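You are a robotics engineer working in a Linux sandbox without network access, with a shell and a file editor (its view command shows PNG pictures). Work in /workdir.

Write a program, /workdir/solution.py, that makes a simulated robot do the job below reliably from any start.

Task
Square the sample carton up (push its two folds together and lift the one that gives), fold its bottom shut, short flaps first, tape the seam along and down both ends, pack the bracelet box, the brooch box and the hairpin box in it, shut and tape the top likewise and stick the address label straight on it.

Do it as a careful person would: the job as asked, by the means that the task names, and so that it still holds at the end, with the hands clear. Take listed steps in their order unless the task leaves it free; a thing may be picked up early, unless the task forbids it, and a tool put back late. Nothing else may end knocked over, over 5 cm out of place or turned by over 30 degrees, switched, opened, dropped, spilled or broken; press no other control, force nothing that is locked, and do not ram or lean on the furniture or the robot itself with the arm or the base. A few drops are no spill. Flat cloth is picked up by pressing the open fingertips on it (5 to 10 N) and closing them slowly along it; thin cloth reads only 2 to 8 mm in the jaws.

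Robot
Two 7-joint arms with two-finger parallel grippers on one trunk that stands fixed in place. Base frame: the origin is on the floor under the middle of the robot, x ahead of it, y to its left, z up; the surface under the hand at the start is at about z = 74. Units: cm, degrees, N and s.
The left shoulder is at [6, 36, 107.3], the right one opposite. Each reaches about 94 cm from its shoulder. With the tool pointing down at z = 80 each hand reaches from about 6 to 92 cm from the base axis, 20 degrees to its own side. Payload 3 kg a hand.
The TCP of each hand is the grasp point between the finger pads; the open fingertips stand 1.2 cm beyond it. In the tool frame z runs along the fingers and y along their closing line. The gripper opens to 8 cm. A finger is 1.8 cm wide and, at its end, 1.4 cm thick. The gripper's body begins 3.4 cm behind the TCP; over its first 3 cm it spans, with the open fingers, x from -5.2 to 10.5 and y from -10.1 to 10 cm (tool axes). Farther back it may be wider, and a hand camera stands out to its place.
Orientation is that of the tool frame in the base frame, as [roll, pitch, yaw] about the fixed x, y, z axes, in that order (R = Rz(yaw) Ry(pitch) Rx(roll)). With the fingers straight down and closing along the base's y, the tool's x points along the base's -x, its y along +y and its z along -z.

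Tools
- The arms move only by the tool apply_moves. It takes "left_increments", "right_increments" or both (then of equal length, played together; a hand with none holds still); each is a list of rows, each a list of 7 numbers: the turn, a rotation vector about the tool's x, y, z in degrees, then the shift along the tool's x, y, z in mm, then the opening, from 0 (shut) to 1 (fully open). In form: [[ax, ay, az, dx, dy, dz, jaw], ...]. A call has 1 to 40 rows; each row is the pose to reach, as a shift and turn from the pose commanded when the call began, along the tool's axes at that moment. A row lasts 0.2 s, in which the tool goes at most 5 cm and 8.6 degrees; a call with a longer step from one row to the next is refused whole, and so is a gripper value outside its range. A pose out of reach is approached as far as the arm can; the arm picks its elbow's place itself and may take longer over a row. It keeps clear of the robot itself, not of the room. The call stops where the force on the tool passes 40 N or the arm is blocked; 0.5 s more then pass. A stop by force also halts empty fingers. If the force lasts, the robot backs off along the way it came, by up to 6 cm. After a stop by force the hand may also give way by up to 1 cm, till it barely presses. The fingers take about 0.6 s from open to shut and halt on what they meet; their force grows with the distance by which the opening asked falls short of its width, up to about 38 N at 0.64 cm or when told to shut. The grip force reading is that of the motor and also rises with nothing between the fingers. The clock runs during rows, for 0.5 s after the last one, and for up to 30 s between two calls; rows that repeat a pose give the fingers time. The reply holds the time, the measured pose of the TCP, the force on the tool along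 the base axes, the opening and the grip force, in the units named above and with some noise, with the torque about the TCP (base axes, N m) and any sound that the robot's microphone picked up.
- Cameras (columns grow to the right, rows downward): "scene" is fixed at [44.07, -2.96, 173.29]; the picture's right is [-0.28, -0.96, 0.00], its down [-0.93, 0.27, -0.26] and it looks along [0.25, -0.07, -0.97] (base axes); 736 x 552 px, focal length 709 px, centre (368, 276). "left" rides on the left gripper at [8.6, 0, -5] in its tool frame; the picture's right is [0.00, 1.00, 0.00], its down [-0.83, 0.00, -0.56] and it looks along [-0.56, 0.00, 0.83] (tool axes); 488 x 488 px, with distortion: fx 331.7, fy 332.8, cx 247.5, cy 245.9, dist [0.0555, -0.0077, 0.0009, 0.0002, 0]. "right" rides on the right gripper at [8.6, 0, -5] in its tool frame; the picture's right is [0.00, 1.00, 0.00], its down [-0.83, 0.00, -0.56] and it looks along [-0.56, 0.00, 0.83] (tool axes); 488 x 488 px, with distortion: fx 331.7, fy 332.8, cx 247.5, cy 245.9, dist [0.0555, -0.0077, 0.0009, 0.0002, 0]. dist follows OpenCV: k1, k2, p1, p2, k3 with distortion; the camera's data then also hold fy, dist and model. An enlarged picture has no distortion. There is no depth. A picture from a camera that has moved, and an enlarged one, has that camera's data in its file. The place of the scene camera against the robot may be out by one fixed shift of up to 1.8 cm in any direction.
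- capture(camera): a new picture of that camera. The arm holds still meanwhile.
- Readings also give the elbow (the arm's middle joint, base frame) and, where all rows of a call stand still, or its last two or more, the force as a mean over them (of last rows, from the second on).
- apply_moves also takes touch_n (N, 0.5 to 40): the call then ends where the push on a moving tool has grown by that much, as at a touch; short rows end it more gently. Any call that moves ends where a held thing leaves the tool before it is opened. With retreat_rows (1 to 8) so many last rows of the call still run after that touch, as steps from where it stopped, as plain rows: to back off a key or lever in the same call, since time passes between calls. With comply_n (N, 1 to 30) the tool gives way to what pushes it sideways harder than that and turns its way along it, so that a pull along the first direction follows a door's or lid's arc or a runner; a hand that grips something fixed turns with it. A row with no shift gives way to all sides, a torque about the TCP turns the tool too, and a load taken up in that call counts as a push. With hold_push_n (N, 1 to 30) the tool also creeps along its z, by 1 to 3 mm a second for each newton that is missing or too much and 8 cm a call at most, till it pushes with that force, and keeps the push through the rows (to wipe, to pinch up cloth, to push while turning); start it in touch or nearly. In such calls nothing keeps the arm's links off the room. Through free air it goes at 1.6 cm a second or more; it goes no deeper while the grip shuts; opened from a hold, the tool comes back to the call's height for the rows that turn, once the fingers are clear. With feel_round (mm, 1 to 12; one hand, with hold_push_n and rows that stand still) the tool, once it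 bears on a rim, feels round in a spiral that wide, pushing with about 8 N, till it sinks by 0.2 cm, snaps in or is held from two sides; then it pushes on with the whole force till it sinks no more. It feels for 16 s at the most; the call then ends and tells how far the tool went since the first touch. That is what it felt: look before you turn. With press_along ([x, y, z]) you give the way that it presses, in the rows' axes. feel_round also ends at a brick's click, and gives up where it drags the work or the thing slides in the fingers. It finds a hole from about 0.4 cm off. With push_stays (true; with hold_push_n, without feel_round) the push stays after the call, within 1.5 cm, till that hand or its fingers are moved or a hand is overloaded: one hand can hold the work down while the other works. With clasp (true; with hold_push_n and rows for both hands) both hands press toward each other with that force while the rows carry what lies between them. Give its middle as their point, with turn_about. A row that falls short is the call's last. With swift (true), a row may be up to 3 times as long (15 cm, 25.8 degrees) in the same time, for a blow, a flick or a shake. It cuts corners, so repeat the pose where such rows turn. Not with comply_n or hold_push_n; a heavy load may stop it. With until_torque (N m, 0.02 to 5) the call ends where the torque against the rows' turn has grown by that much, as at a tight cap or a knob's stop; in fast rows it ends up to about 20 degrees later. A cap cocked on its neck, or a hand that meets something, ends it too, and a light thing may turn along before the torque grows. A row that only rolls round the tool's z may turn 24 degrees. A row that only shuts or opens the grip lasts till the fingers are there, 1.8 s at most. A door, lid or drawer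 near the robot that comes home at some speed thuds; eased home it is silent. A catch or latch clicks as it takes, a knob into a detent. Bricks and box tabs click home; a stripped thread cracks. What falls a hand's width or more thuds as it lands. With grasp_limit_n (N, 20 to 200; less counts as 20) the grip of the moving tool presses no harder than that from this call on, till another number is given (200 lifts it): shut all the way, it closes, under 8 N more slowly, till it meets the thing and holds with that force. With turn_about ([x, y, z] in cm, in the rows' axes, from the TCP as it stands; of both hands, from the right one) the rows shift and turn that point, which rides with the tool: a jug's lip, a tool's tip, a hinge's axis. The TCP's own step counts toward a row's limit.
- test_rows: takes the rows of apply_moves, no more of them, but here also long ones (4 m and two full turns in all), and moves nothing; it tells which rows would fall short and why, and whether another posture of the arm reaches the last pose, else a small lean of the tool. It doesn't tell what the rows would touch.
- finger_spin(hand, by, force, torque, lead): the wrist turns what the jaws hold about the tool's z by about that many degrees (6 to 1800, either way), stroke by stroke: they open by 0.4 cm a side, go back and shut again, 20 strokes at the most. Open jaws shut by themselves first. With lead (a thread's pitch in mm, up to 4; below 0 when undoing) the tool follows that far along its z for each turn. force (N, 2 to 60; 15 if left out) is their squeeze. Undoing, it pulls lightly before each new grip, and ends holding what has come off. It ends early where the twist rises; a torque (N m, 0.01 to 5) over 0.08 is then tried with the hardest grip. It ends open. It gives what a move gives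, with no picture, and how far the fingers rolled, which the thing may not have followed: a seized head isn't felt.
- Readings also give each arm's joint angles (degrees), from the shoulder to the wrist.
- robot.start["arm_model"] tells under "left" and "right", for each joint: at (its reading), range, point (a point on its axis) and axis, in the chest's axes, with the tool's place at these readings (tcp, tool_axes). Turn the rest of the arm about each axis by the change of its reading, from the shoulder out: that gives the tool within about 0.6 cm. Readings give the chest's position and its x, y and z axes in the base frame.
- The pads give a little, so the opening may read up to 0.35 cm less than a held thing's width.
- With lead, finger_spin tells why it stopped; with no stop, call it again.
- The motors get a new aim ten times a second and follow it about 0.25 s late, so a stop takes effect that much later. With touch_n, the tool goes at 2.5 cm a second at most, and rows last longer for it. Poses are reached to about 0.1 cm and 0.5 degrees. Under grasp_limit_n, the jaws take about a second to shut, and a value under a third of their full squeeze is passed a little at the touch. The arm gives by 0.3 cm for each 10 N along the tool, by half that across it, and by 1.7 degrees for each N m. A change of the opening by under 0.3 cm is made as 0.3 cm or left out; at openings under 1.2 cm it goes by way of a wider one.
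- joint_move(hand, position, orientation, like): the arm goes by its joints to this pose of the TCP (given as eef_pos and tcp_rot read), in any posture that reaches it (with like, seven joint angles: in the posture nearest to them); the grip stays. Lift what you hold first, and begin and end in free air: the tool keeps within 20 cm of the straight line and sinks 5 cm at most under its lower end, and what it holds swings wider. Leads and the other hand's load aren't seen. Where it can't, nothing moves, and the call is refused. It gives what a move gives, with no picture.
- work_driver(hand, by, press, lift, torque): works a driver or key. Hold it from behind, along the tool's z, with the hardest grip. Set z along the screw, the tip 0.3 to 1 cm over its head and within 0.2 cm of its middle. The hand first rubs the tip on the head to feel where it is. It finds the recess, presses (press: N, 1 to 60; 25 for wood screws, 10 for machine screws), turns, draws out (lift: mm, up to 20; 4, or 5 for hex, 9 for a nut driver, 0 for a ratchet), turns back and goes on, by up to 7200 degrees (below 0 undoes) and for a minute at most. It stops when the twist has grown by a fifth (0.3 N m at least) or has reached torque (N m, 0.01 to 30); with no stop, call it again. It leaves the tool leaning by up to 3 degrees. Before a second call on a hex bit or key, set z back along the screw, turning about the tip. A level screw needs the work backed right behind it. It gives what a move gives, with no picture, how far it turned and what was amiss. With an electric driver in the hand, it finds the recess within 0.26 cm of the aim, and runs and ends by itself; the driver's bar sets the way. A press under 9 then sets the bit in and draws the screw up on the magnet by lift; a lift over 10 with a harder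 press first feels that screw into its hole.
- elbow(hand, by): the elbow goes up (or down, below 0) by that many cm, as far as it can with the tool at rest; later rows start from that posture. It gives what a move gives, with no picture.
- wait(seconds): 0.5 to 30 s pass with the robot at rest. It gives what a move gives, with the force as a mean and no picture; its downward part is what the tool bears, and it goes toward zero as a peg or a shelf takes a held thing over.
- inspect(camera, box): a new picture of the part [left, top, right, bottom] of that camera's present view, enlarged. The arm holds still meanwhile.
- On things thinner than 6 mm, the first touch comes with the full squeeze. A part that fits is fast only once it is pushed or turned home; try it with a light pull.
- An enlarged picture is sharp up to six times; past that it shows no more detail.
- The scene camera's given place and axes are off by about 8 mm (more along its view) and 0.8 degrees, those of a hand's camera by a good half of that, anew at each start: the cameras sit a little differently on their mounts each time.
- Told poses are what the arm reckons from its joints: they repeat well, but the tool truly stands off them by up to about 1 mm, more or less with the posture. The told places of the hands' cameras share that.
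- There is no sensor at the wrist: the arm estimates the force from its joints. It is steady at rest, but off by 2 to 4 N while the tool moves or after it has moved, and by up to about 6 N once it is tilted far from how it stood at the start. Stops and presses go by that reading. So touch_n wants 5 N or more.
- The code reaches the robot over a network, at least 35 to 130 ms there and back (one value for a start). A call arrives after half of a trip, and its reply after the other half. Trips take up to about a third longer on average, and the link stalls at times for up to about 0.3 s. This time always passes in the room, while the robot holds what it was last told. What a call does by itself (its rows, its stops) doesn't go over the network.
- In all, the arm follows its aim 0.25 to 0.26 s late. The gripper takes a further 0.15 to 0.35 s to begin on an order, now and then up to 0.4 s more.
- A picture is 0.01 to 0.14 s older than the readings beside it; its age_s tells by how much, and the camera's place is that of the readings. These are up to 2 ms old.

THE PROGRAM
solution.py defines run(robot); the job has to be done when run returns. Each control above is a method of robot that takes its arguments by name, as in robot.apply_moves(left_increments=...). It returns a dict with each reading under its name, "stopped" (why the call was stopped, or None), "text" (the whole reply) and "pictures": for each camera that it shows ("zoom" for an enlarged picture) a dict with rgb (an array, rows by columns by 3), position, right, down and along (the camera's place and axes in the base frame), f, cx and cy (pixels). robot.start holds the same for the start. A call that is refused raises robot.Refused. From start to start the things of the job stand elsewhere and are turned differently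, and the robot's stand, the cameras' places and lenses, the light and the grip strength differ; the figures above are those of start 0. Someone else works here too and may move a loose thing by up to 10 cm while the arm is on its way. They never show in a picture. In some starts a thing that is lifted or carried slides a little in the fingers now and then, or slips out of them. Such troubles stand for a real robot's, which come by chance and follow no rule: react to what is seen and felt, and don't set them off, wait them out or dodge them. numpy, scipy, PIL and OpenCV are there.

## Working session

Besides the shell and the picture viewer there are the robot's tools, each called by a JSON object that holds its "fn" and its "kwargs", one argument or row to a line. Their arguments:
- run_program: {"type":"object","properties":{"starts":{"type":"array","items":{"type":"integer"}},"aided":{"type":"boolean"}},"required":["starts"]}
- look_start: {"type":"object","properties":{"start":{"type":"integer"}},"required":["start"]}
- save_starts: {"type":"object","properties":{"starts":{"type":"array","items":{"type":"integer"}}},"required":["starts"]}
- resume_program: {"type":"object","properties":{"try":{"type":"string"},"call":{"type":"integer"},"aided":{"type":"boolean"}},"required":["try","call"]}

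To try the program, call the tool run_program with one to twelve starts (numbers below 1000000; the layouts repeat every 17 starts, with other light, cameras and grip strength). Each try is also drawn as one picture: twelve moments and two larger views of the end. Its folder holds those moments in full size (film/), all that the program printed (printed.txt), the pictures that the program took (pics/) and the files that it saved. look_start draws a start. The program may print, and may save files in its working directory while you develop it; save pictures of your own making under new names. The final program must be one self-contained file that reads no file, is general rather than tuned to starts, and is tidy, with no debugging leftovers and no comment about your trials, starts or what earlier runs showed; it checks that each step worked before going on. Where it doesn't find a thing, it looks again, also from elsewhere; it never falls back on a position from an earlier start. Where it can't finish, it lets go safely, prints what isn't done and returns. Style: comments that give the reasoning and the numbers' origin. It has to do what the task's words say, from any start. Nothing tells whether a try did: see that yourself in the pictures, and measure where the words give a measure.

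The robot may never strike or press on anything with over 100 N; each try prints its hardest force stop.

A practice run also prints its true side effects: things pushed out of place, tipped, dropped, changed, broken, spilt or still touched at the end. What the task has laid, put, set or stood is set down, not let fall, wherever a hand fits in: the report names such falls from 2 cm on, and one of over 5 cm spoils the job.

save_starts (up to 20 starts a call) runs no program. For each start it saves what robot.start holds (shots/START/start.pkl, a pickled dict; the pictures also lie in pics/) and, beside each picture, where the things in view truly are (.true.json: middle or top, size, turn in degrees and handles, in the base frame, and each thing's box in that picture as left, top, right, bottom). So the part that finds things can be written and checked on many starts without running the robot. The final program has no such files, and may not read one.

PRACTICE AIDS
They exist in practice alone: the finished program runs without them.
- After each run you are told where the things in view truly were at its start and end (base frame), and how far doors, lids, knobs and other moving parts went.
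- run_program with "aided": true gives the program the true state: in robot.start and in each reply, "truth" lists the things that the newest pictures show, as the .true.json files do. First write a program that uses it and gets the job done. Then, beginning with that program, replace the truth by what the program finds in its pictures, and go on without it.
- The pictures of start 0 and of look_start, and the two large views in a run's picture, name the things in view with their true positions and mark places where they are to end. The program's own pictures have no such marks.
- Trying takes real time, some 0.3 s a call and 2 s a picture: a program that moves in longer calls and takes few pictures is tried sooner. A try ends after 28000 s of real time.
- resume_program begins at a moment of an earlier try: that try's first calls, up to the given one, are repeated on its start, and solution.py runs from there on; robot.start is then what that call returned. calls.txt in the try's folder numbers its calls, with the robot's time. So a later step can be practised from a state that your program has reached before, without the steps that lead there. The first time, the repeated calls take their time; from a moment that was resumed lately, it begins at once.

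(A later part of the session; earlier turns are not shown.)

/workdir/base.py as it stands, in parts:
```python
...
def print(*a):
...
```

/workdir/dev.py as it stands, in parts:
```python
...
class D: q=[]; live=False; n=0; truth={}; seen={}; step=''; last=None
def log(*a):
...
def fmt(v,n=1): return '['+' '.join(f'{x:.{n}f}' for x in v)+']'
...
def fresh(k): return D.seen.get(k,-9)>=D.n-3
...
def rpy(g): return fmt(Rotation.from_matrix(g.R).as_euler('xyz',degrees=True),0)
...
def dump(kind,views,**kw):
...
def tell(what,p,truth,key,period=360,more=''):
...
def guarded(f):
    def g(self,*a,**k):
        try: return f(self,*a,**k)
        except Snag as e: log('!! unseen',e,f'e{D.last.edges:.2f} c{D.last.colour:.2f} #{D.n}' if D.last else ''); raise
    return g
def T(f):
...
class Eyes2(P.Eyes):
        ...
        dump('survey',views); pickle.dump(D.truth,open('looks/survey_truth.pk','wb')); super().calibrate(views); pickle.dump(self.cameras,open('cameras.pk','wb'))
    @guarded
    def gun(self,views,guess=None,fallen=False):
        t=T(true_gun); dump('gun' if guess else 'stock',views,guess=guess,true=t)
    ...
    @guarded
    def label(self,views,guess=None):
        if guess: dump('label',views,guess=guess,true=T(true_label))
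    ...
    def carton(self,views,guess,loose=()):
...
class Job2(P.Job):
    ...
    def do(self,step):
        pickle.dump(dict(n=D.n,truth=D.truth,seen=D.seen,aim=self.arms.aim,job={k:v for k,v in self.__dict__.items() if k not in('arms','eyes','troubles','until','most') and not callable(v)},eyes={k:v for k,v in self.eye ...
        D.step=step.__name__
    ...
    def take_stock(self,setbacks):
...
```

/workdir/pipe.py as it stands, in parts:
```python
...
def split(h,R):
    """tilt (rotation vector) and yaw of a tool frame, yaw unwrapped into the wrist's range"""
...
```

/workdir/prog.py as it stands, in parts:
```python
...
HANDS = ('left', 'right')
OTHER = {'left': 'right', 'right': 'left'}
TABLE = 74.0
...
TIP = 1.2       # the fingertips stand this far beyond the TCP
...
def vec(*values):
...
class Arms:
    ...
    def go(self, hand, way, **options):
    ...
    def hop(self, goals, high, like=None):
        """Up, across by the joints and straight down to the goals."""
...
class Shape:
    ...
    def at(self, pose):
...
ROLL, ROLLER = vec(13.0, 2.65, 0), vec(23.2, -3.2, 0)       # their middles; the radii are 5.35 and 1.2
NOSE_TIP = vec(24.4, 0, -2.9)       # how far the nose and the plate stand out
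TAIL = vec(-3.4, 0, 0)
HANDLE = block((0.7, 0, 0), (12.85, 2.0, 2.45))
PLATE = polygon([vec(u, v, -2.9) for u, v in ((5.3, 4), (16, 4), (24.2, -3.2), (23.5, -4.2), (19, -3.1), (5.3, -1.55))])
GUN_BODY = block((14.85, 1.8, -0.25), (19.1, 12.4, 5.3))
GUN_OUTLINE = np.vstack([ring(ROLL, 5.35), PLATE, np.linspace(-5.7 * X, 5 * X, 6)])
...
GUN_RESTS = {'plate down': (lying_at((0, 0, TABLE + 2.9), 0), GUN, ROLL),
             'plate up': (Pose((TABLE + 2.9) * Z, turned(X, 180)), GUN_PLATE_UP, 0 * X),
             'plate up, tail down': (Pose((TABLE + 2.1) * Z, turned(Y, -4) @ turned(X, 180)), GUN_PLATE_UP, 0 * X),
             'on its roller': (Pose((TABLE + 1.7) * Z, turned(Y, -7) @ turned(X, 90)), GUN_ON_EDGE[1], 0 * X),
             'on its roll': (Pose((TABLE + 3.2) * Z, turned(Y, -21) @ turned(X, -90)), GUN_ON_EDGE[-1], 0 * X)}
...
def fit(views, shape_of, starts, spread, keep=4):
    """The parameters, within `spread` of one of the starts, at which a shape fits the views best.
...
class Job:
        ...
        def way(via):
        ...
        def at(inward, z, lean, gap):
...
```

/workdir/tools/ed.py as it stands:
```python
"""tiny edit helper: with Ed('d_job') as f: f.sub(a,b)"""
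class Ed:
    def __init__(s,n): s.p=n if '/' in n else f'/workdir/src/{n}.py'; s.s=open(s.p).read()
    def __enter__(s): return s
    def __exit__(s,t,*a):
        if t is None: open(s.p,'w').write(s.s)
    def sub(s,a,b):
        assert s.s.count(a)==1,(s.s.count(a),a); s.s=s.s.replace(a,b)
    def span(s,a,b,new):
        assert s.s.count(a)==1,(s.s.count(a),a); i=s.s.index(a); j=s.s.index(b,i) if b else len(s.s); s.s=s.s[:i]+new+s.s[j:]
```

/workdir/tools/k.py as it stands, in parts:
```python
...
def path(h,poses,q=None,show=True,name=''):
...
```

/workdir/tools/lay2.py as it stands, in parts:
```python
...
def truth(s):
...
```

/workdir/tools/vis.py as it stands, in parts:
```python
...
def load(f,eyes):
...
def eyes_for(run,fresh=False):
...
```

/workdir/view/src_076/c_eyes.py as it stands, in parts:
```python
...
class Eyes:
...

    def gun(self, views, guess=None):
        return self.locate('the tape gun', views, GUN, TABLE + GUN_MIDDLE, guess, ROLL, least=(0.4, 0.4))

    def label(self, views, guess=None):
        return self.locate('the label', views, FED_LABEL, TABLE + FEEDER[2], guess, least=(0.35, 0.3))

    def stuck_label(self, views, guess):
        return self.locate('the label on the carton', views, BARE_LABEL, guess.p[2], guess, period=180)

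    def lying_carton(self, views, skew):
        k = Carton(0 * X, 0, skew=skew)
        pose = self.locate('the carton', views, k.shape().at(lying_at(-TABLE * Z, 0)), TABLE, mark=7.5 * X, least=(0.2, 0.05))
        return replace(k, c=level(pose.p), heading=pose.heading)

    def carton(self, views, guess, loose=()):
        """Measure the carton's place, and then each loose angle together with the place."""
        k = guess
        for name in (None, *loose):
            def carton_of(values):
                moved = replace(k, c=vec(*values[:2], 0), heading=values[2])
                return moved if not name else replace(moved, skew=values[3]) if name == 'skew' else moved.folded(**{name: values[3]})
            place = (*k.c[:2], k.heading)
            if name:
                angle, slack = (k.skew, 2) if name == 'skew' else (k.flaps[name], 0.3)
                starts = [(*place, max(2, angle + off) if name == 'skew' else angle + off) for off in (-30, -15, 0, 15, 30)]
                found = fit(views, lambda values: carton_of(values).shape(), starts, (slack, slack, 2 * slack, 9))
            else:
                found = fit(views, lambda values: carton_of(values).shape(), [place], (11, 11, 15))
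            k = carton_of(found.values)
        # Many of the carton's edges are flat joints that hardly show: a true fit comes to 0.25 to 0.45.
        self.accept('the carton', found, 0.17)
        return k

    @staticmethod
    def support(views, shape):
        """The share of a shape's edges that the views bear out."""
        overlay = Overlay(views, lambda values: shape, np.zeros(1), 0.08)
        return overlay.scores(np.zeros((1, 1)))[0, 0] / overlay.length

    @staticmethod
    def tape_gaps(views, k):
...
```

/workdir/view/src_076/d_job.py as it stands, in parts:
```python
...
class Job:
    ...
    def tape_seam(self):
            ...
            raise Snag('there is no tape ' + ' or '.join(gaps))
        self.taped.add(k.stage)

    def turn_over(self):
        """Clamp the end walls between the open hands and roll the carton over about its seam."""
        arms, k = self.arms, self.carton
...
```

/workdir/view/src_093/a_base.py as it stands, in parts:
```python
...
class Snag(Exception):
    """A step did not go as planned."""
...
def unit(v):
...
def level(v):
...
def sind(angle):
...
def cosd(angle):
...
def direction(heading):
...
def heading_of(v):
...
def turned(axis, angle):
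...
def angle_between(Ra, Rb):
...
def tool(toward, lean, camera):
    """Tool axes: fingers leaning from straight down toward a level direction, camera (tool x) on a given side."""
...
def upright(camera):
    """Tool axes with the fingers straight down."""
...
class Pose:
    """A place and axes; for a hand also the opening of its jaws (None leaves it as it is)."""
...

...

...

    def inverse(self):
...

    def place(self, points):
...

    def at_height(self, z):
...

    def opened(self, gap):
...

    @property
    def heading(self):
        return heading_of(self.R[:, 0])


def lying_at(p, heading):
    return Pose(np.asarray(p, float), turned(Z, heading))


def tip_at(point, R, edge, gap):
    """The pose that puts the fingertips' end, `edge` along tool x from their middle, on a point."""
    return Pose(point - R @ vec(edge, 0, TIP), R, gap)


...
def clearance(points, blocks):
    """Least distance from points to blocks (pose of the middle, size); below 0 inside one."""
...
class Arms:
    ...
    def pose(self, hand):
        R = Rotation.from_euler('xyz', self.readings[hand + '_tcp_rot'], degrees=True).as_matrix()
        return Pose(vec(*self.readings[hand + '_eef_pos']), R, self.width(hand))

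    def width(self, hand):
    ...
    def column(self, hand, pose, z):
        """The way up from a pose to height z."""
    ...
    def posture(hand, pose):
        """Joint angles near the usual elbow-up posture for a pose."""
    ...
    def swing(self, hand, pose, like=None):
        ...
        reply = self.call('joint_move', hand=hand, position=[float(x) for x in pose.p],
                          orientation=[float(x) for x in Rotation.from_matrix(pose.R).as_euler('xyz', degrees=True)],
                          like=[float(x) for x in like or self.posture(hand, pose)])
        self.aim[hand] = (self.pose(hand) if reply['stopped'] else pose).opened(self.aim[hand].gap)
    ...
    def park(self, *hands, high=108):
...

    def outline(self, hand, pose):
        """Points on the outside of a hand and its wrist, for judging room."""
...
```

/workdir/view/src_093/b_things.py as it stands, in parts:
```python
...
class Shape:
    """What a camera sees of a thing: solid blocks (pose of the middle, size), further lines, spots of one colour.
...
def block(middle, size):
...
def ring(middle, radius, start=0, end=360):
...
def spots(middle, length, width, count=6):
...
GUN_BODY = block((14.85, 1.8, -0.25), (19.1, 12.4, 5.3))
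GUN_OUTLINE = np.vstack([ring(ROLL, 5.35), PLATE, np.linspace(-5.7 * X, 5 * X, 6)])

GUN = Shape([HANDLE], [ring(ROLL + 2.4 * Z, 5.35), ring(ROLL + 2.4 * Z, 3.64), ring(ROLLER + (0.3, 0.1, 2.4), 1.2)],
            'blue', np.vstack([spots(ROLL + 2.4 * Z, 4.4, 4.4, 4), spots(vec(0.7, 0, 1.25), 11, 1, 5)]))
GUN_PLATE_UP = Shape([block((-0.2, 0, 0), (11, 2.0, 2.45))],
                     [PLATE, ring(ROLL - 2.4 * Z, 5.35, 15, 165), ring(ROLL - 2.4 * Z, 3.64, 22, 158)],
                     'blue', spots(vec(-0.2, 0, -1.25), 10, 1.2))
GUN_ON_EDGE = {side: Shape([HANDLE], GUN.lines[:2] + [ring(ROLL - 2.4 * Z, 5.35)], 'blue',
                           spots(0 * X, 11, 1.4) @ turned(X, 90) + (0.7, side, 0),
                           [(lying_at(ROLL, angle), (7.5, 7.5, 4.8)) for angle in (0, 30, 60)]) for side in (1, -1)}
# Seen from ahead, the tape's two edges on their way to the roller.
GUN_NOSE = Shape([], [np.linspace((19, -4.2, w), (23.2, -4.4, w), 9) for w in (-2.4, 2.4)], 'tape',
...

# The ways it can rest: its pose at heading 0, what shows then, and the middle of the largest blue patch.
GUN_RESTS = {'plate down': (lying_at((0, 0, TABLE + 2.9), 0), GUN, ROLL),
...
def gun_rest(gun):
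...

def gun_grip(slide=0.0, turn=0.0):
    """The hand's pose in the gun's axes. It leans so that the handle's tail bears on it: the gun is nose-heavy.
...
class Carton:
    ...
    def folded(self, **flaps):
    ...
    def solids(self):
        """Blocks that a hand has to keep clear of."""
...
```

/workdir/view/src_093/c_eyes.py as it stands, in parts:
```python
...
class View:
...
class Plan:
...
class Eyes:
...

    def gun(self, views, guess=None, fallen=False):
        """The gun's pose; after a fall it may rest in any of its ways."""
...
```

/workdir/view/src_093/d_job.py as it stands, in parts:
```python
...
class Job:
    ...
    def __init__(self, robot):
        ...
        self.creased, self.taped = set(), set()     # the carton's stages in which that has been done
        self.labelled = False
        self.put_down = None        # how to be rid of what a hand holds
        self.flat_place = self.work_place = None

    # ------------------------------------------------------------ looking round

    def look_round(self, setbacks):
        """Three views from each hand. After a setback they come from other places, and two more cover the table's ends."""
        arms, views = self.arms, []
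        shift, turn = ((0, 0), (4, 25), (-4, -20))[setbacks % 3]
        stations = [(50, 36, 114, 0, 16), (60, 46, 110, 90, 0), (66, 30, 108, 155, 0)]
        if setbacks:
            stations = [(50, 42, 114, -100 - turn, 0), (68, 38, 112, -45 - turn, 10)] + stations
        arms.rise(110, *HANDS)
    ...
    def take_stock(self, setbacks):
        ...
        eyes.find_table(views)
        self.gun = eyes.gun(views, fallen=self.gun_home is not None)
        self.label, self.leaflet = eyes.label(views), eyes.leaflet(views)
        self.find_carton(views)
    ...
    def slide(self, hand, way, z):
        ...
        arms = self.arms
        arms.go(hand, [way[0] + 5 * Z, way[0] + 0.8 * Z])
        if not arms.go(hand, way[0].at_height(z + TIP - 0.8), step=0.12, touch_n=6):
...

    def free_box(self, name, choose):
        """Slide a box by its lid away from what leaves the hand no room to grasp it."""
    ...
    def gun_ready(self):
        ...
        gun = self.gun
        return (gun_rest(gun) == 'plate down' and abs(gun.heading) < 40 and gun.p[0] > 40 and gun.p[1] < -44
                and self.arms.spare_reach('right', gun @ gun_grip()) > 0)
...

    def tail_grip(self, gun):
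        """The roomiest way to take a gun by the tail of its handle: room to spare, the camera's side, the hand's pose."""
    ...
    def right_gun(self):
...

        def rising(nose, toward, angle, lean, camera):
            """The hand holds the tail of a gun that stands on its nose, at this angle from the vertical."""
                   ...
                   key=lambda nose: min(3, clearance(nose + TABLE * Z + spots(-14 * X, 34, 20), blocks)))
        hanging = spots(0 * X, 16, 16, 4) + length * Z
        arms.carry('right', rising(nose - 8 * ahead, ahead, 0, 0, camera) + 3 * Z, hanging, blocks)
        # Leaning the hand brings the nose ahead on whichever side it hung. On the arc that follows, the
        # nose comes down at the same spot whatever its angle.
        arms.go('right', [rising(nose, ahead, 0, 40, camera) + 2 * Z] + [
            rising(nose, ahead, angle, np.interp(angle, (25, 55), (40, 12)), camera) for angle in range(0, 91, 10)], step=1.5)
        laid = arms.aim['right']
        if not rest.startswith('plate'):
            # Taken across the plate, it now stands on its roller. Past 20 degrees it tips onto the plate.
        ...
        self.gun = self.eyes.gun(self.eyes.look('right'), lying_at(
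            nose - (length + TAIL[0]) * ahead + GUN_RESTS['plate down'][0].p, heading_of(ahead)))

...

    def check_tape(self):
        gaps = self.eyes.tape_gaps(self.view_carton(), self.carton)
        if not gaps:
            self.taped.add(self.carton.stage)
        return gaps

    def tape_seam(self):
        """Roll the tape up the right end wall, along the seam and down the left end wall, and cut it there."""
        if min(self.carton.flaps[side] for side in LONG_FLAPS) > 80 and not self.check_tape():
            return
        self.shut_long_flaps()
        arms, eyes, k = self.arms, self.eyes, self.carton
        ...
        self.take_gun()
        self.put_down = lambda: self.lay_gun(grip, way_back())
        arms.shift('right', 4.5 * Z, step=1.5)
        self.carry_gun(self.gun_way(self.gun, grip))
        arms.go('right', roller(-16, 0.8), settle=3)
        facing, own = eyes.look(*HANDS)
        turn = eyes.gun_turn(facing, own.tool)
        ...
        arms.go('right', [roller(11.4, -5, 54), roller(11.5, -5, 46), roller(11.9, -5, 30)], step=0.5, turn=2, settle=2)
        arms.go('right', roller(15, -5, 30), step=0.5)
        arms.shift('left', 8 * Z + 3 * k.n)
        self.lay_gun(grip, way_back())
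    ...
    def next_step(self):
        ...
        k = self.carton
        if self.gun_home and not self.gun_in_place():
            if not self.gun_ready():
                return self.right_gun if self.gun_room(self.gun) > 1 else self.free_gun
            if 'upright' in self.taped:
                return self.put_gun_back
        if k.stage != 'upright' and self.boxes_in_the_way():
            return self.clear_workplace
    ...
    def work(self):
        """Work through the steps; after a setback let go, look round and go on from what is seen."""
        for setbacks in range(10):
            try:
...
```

```bash
cd /workdir && PYTHONPATH=tools python3 - <<'E'
from ed import Ed
with Ed('a_base') as f:
    f.sub('''def lying_at(p, heading):
    return Pose(np.asarray(p, float), turned(Z, heading))
''','''def lying_at(p, heading):
    return Pose(np.asarray(p, float), turned(Z, heading))


def posed(p, angles):
    """The pose with this roll, pitch and yaw."""
    return Pose(np.asarray(p, float), Rotation.from_euler('xyz', angles, degrees=True).as_matrix())
''')
    f.sub('''        R = Rotation.from_euler('xyz', self.readings[hand + '_tcp_rot'], degrees=True).as_matrix()
        return Pose(vec(*self.readings[hand + '_eef_pos']), R, self.width(hand))
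''','''        return posed(self.readings[hand + '_eef_pos'], self.readings[hand + '_tcp_rot']).opened(self.width(hand))
''')
    f.sub('''    @property
    def heading(self):
        return heading_of(self.R[:, 0])
''','''    @property
    def heading(self):
        return heading_of(self.R[:, 0])

    @property
    def angles(self):
        return Rotation.from_matrix(self.R).as_euler('xyz', degrees=True)
''')
    f.sub('''orientation=[float(x) for x in Rotation.from_matrix(pose.R).as_euler('xyz', degrees=True)],
                          like=[float(x) for x in like or self.posture(hand, pose)])''','''orientation=[float(x) for x in pose.angles],
                          like=[float(x) for x in like or self.posture(hand, pose)])''')
    f.sub('''    def outline(self, hand, pose):''','''    def give_way(self, hand, point):
        """Park a hand, and farther out if the other one is to work at a point on its side."""
        if abs(point[1] - self.PARK[hand].p[1]) > 32:
            self.park(hand)
        else:
            self.hop({hand: self.PARK[hand] + vec(-10, math.copysign(23, self.PARK[hand].p[1]), 4)}, 108)

    def outline(self, hand, pose):''')
with Ed('b_things') as f:
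    f.span("GUN_OUTLINE = np","# Seen from ahead",'''GUN_OUTLINE = np.vstack([ring(ROLL, 5.35), PLATE, np.linspace(-5.7 * X, 5 * X, 6)])
GUN_LEVEL = TABLE + 2.9     # the handle's height when it lies on its plate

# Its blue parts are the handle and the roll's hub. Three crossed blocks stand for the round roll.
GUN = Shape([HANDLE], [ring(ROLL + w * Z, radius) for w in (2.4, -2.4) for radius in (5.35, 3.64)]
            + [ring(ROLLER + (0.3, 0.1, 2.4), 1.2), PLATE], 'blue',
            np.vstack([spots(ROLL + 2.4 * Z, 4.4, 4.4, 4)] + [spots(out * Z, 10, 1, 4) @ turned(X, angle) for angle, out in (
                (0, 1.25), (90, 1.02), (180, 1.25), (270, 1.02))]),
            [(lying_at(ROLL, angle), (7.5, 7.5, 4.8)) for angle in (0, 30, 60)] + [block((11, 1.2, -2.7), (11.4, 5.5, 0.4))])
''')
    f.span("# The ways it can rest","def gun_grip",'''
def on_its_plate(gun):
    return gun.R[2, 2] > cosd(5) and gun.p[2] < GUN_LEVEL + 1


''')
with Ed('c_eyes') as f:
    f.span("    def gun(self, views","    def label(self",'''    def gun(self, views, guess=None):
        """The gun's pose. It lies on its plate, or as high and as tilted as the guess."""
        guess_pose = guess or lying_at(GUN_LEVEL * Z, 0)
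        tilt = Pose(0 * X, turned(Z, -guess_pose.heading) @ guess_pose.R)
        mark = ROLL if on_its_plate(guess_pose) else 0 * X
        return self.locate('the tape gun', views, GUN.at(tilt), guess_pose.p[2], guess and guess @ tilt.inverse(),
                           tilt.place(mark), least=(0.4, 0.12)) @ tilt

    def rough_guns(self, views):
        """Three poses that put the gun's handle on blue in the views, and its roll and roller on tape."""
        def evidence(*colours):
            # Bare wood rules a point out; behind anything else it may be hidden.
            images = [cv2.GaussianBlur(1.3 * sum(map(view.shows, colours)) - 0.7 * view.shows('wood') - 0.3, (0, 0), 2)
                      * view.usable for view in views]
            return lambda points: sum(view.read(image, view.project(points)) for view, image in zip(views, images))
        blue, tape = evidence('blue'), evidence('blue', 'tape')
        grid = np.vstack([Plan(z, 1.5).points for z in np.arange(TABLE + 1.5, TABLE + 28, 1.5)])
        # The higher a point, the fewer views see it and the likelier it is a blue thing far off in the room.
        likely = blue(grid) - 9 * (self.margin(grid) < -4) - 0.03 * grid[..., 2]
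        model = np.vstack([np.linspace(-5 * X, 5 * X, 5), ring(ROLL, 4)[:-1:4], ROLLER])
        random = np.random.default_rng(0)
        for _ in range(3):
            seed = grid.reshape(-1, 3)[likely.argmax()]
            likely[np.linalg.norm(grid - seed, axis=2) < 9] = -99
            p, R = seed + 3 * random.normal(size=(15000, 3)), Rotation.from_quat(random.normal(size=(15000, 4)))
            for spread in (1.5, 1, 0.7, 0.4, 0.2):
                points = p[:, None] + model @ R.inv().as_matrix()
                scores = (blue(points[:, :5]).mean(axis=1) + tape(points[:, 5:]).mean(axis=1)
                          - 9 * (points[..., 2].min(axis=1) < TABLE))
                best = np.repeat(np.argsort(-scores)[:100], 50)
                shift, turn = spread * random.normal(size=(2, len(best), 3))
                p, R = p[best] + shift, R[best] * Rotation.from_rotvec(turn * (0.3, 0.08, 0.08))
            yield Pose(p[0], R[0].as_matrix())

    def fallen_gun(self, views):
        """After a fall the gun may rest in any way, also on or against another thing. Its edges settle how."""
        found = max((fit(views, lambda values: GUN.at(posed(values[:3], values[3:])),
                         [(*rough.p, roll, *rough.angles[1:]) for roll in range(0, 360, 30)], (2, 2, 2, 18, 15, 15), keep=6)
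                     for rough in self.rough_guns(views)), key=lambda found: found.score)
        # A score of 500 takes two views; in a single one the room can mimic the gun.
        gun = posed(*self.accept('the tape gun', found, 0.33 if found.score > 500 else 1).reshape(2, 3))
        return lying_at(gun.at_height(GUN_LEVEL).p, gun.heading) if on_its_plate(gun) else gun

''')
with Ed('d_job') as f:
    f.sub('''        self.labelled = False
''','''        self.tape_checked = True
        self.labelled = False
''')
    f.sub('''        self.flat_place = self.work_place = None

''','''        self.flat_place = self.work_place = None
        self.random = np.random.default_rng(0)

    def pick(self, options, merit):
        """One of the options with the most merit. Chance decides among near equals, so that a second try differs."""
        return max(options, key=lambda option: merit(option) + 0.2 * self.random.random())

''')
    f.sub('''After a setback they come from other places, and two more cover the table's ends."""''','''After a setback they come from other places, and more cover the carton's top and the table's ends."""''')
    f.sub('''[(50, 42, 114, -100 - turn, 0), (68''','''[(55, 22, 122, 90, 0), (50, 42, 114, -100 - turn, 0), (68''')
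    f.sub('''        self.gun = eyes.gun(views, fallen=self.gun_home is not None)
''','''        self.gun = eyes.fallen_gun(views) if self.gun_home else eyes.gun(views)
''')
    f.span('''        arms.go(hand, [way[0] + 5 * Z, way[0] + 0.8 * Z])''','''    def free_box''','''        arms.go(hand, way[0] + 4 * Z)
        if arms.go(hand, way[0] + 0.8 * Z, step=0.5, touch_n=12):
            raise Snag(f'something is in the way of the {hand} hand')
        if not arms.go(hand, way[0].at_height(z + TIP - 0.8), step=0.12, touch_n=6):
            raise Snag('there is nothing under the fingertips')
        arms.shift(hand, -0.25 * Z)      # 8 N, at the arm's 0.3 cm per 10 N
        sunk = (arms.aim[hand].p[2] - way[0].p[2]) * Z
        arms.go(hand, [pose + sunk for pose in way[1:]], step=1, turn=2)
        arms.shift(hand, 5 * Z)

    def nudge(self, point, shift, blocks, gap=0.6):
        """Slide a thing by this point of its top, with the hand and in the way that has most room."""
        options = [(hand, Pose(point + TIP * Z, tool(direction(yaw), lean, direction(yaw)), gap))
                   for lean in (0, 15, -15, -25, 30, 45) for hand in HANDS for yaw in range(0, 360, 20)]

        def merit(option):
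            hand, pose = option
            return min(3, *(self.room_for(hand, pose + d, blocks) for d in (0, shift))) + pose.R[2, 2] * -2
        hand, pose = self.pick(options, merit)
        self.arms.give_way(OTHER[hand], point)
        self.arms.hop({hand: pose + 8 * Z}, max(102, self.carton.height + 14))
        self.slide(hand, [pose, pose + shift], point[2])

''')
    f.sub("return (gun_rest(gun) == 'plate down' and abs","return (on_its_plate(gun) and abs")
    f.span("    def tail_grip","        def rising",'''    def tail_grips(self, gun):
        """The ways to take a gun by the tail of its handle, each after the room that it leaves."""
        u, tail = unit(level(gun.R[:, 0])), gun.place(TAIL)
        tail[2] = max(tail[2], TABLE + TIP + 0.5)
        others, own = self.solids(but='gun'), [(gun @ pose, size) for pose, size in (HANDLE, GUN_BODY)]
        for lean, side in itertools.product((10, 0, 20, -10, 30, -25, 40), (-1, 1)):
            pose = Pose(tail, tool(u, lean, side * u), 4.8)
            hand = self.arms.outline('right', pose)
            room = min(self.room_for('right', pose, others), 2 * clearance(hand, own), 6 * (hand[:, 2].min() - TABLE), 2.5)
            yield room - abs(lean - 10) / 100, pose

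    def gun_room(self, gun):
        return max(map(first, self.tail_grips(gun)))

    def free_gun(self):
        """Slide a fallen gun by its roll toward the open part of the table.

        On edge it would only rock, so it is first tipped onto a side, onto the plate if there is room.
        """
        gun, blocks = self.gun, self.solids(but='gun')
        roll, w = gun.place(ROLL), gun.R[:, 2]
        top = roll + min(2.4 / max(abs(w[2]), 0.01), 5.35 / max(np.linalg.norm(level(w)), 0.01)) * Z

        def tipping(shift):
            landing = ring(level(roll + shift) + GUN_LEVEL * Z, 5.35)
            return min(clearance(landing, blocks), self.eyes.margin(landing).min() - 3, 1) - 0.1 * shift @ w

        def sliding(shift):
            passing = min(clearance((gun + t * shift).place(GUN_OUTLINE), blocks) for t in (0.3, 0.6, 1))
            return (self.gun_room(gun + shift) + 2 * min(passing, 0.5) + min(self.eyes.margin(roll + shift) - 12, 0)
                    - 0.1 * np.linalg.norm(level(gun.p + shift) - (58, -55, 0)))
        if abs(w[2]) < 0.5:
            # The fingertips rise a little with the roll's rim as it tips.
            shift = self.pick([8 * side * unit(level(w)) + 0.6 * Z for side in (1, -1)], tipping)
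        else:
            shift = self.pick([d * direction(heading) for d in (7, 14) for heading in range(0, 360, 20)], sliding)
        self.nudge(top, shift, blocks + [(gun @ HANDLE[0], HANDLE[1])])
        self.take_stock(1)

    def right_gun(self):
        """Hang a fallen gun from the tail of its handle and lay it down again, plate down, where it can be taken."""
        arms, gun, blocks = self.arms, self.gun, self.solids(but='gun')
        _, pose = self.pick(self.tail_grips(gun), first)
        arms.give_way('left', pose.p)
        arms.hop({'right': pose + 14 * Z}, max(104, self.carton.height + 14))
        self.grasp_handle(gun.inverse() @ pose)
        length = NOSE_TIP[0] - TAIL[0] + 0.7      # it creeps a little in the jaws
        # It can only swing about the jaws' closing line. That settles on which side the camera must end.
        on_edge, closing = arms.width('right') > 2.65, gun.R.T @ pose.R[:, 1]
        facing = np.sign(closing[2] if on_edge else -closing[1])
        ahead = direction(0 if facing < 0 else -20)       # so the last joint has room
        camera = facing * ahead

''')
    f.span("        def rising","        hanging = spots",'''        def rising(nose, angle, lean):
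            """The hand holds the tail of a gun that stands on its nose, at this angle from the vertical."""
            back, up = length * sind(angle), length * cosd(angle) - NOSE_TIP[2] * sind(angle)
            return Pose(level(nose) - back * ahead + (TABLE + up) * Z, tool(ahead, lean, camera))
        # The jaws' friction lifts the nose when it is still 20 to 40 degrees short of hanging straight.
        # The hand leans by the first figure, so that the gun hangs nearly straight once the hand is upright.
        held, u = arms.aim['right'], unit(level(gun.R[:, 0]))
        leaning = Pose(held.p + 8 * Z, tool(u, 20, level(held.R[:, 0])))
        arms.go('right', arms.column('right', held, leaning.p[2])
                + arms.column('right', leaning, max(gun.place(ROLLER)[2], TABLE + 3) + length), step=1)
        nose = max((vec(76, y, 0) for y in (-58, -66, -50, -74)),
                   key=lambda nose: min(3, clearance(nose + TABLE * Z + spots(-14 * X, 34, 20), blocks)))
''')
    f.sub("rising(nose - 8 * ahead, ahead, 0, 0, camera) + 3 * Z","rising(nose - 8 * ahead, 0, 0) + 3 * Z")
    f.sub('''        arms.go('right', [rising(nose, ahead, 0, 40, camera) + 2 * Z] + [
            rising(nose, ahead, angle, np.interp(angle, (25, 55), (40, 12)), camera) for angle in range(0, 91, 10)], step=1.5)''',
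'''        arms.go('right', [rising(nose, 0, 40) + 2 * Z] + [
            rising(nose, angle, np.interp(angle, (25, 55), (40, 12))) for angle in range(0, 91, 10)], step=1.5)''')
    f.sub("if not rest.startswith('plate'):","if on_edge:")
    f.sub("+ GUN_RESTS['plate down'][0].p,","+ GUN_LEVEL * Z,")
    f.span("    def check_tape","        self.shut_long_flaps()",'''    def check_tape(self):
        gaps = self.eyes.tape_gaps(self.view_carton(), self.carton)
        self.tape_checked = True
        if gaps:
            self.taped.remove(self.carton.stage)
            self.next_carton = self.carton.folded(near=40, far=40)
            raise Snag('there is no tape ' + ' or '.join(gaps))

    def tape_seam(self):
        """Roll the tape up the right end wall, along the seam and down the left end wall, and cut it there."""
''')
    f.sub('''        arms.go('right', roller(15, -5, 30), step=0.5)
''','''        self.taped.add(k.stage)
        self.tape_checked, self.next_carton = False, None
        arms.go('right', roller(15, -5, 30), step=0.5)
''')
    f.sub('''        self.lay_gun(grip, way_back())
        gaps = self.check_tape()
        if gaps:
            raise Snag('there is no tape ' + ' or '.join(gaps))
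''','''        self.lay_gun(grip, way_back())
''')
    f.sub('''        if self.gun_home and not self.gun_in_place():
            if not self.gun_ready():
                return self.right_gun if self.gun_room(self.gun) > 1 else self.free_gun
            if 'upright' in self.taped:
                return self.put_gun_back
''','''        astray = self.gun_home and not self.gun_in_place()
        if astray and not self.gun_ready():
            return self.right_gun if self.gun_room(self.gun) > 1 else self.free_gun
        if not self.tape_checked:
            return self.check_tape
        if astray and 'upright' in self.taped:
            return self.put_gun_back
''')
    f.sub("for setbacks in range(10):","for setbacks in range(16):")
with Ed('/workdir/dev.py') as f:
    f.span("    def gun(self,views,guess=None,fallen","    @guarded\n    def label",'''    def gun(self,views,guess=None):
        t=T(true_gun); dump('gun' if guess else 'stock',views,guess=guess,true=t)
        r=super().gun(views,guess); tell(f'gun {fmt(r.p[:2])} {rpy(r)}',r,true_gun,'blue tape gun'); return r
    @guarded
    def fallen_gun(self,views):
        t=T(true_gun); dump('stock',views,guess=None,true=t)
        if t: log('   true gun',fmt(t.p),rpy(t),'' if fresh('blue tape gun') else 'stale')
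        r=super().fallen_gun(views); tell(f'gun {fmt(r.p)} {rpy(r)}',r,true_gun,'blue tape gun',more=f's{D.last.score:.0f}'); return r
''')
    f.sub("not in('arms','eyes','troubles','until','most')","not in('arms','eyes','troubles','until','most','random')")
    f.sub("        except Snag as e: log('!! unseen'","        except Snag as e:\n            if f.__name__!='lying_carton' or D.truth.get('sample carton',{'centre':[0,0,0]})['centre'][2]<78: log('!! unseen'")
    f.sub("if D.last else ''); raise","if D.last else '')\n            raise")
E
cat > /tmp/t.py <<'E'
import sys; sys.path.insert(0,'/workdir/tools')
from vis import *
fs=open('view/stocks.txt').read().split(); cache={}; o=''
for i,f in enumerate(fs):
    run=f.split('/')[1]
    if run not in cache: cache[run]=eyes_for(run)[0]
    e=cache[run]; d=load(f,e); t=d['true']
    try: g=e.fallen_gun(d['views']); o+=f" {i}:{np.linalg.norm(g.p-t.p):.1f}/{angle_between(g.R,t.R):.0f}"
    except Snag: o+=f' {i}:NO'
print(o)
E
python3 /tmp/t.py
```

```text
 0:NO 1:0.0/0 2:0.1/180 3:0.2/1 4:0.0/0 5:0.2/1 6:0.1/1 7:0.3/3 8:0.0/0 9:0.2/1 10:0.0/0 11:0.1/1 12:0.1/0 13:0.2/1 14:NO 15:0.0/0 16:0.1/0 17:0.1/0 18:0.1/0 19:0.1/0 20:0.2/0 21:0.2/1 22:0.1/1 23:0.1/1 24:0.2/1 25:0.3/1 26:0.2/1 27:0.3/1 28:0.8/3 29:0.2/1 30:0.1/0 31:0.1/0 32:0.0/0 33:0.1/0 34:0.2/0 35:0.3/2 36:0.1/1 37:0.2/2
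```

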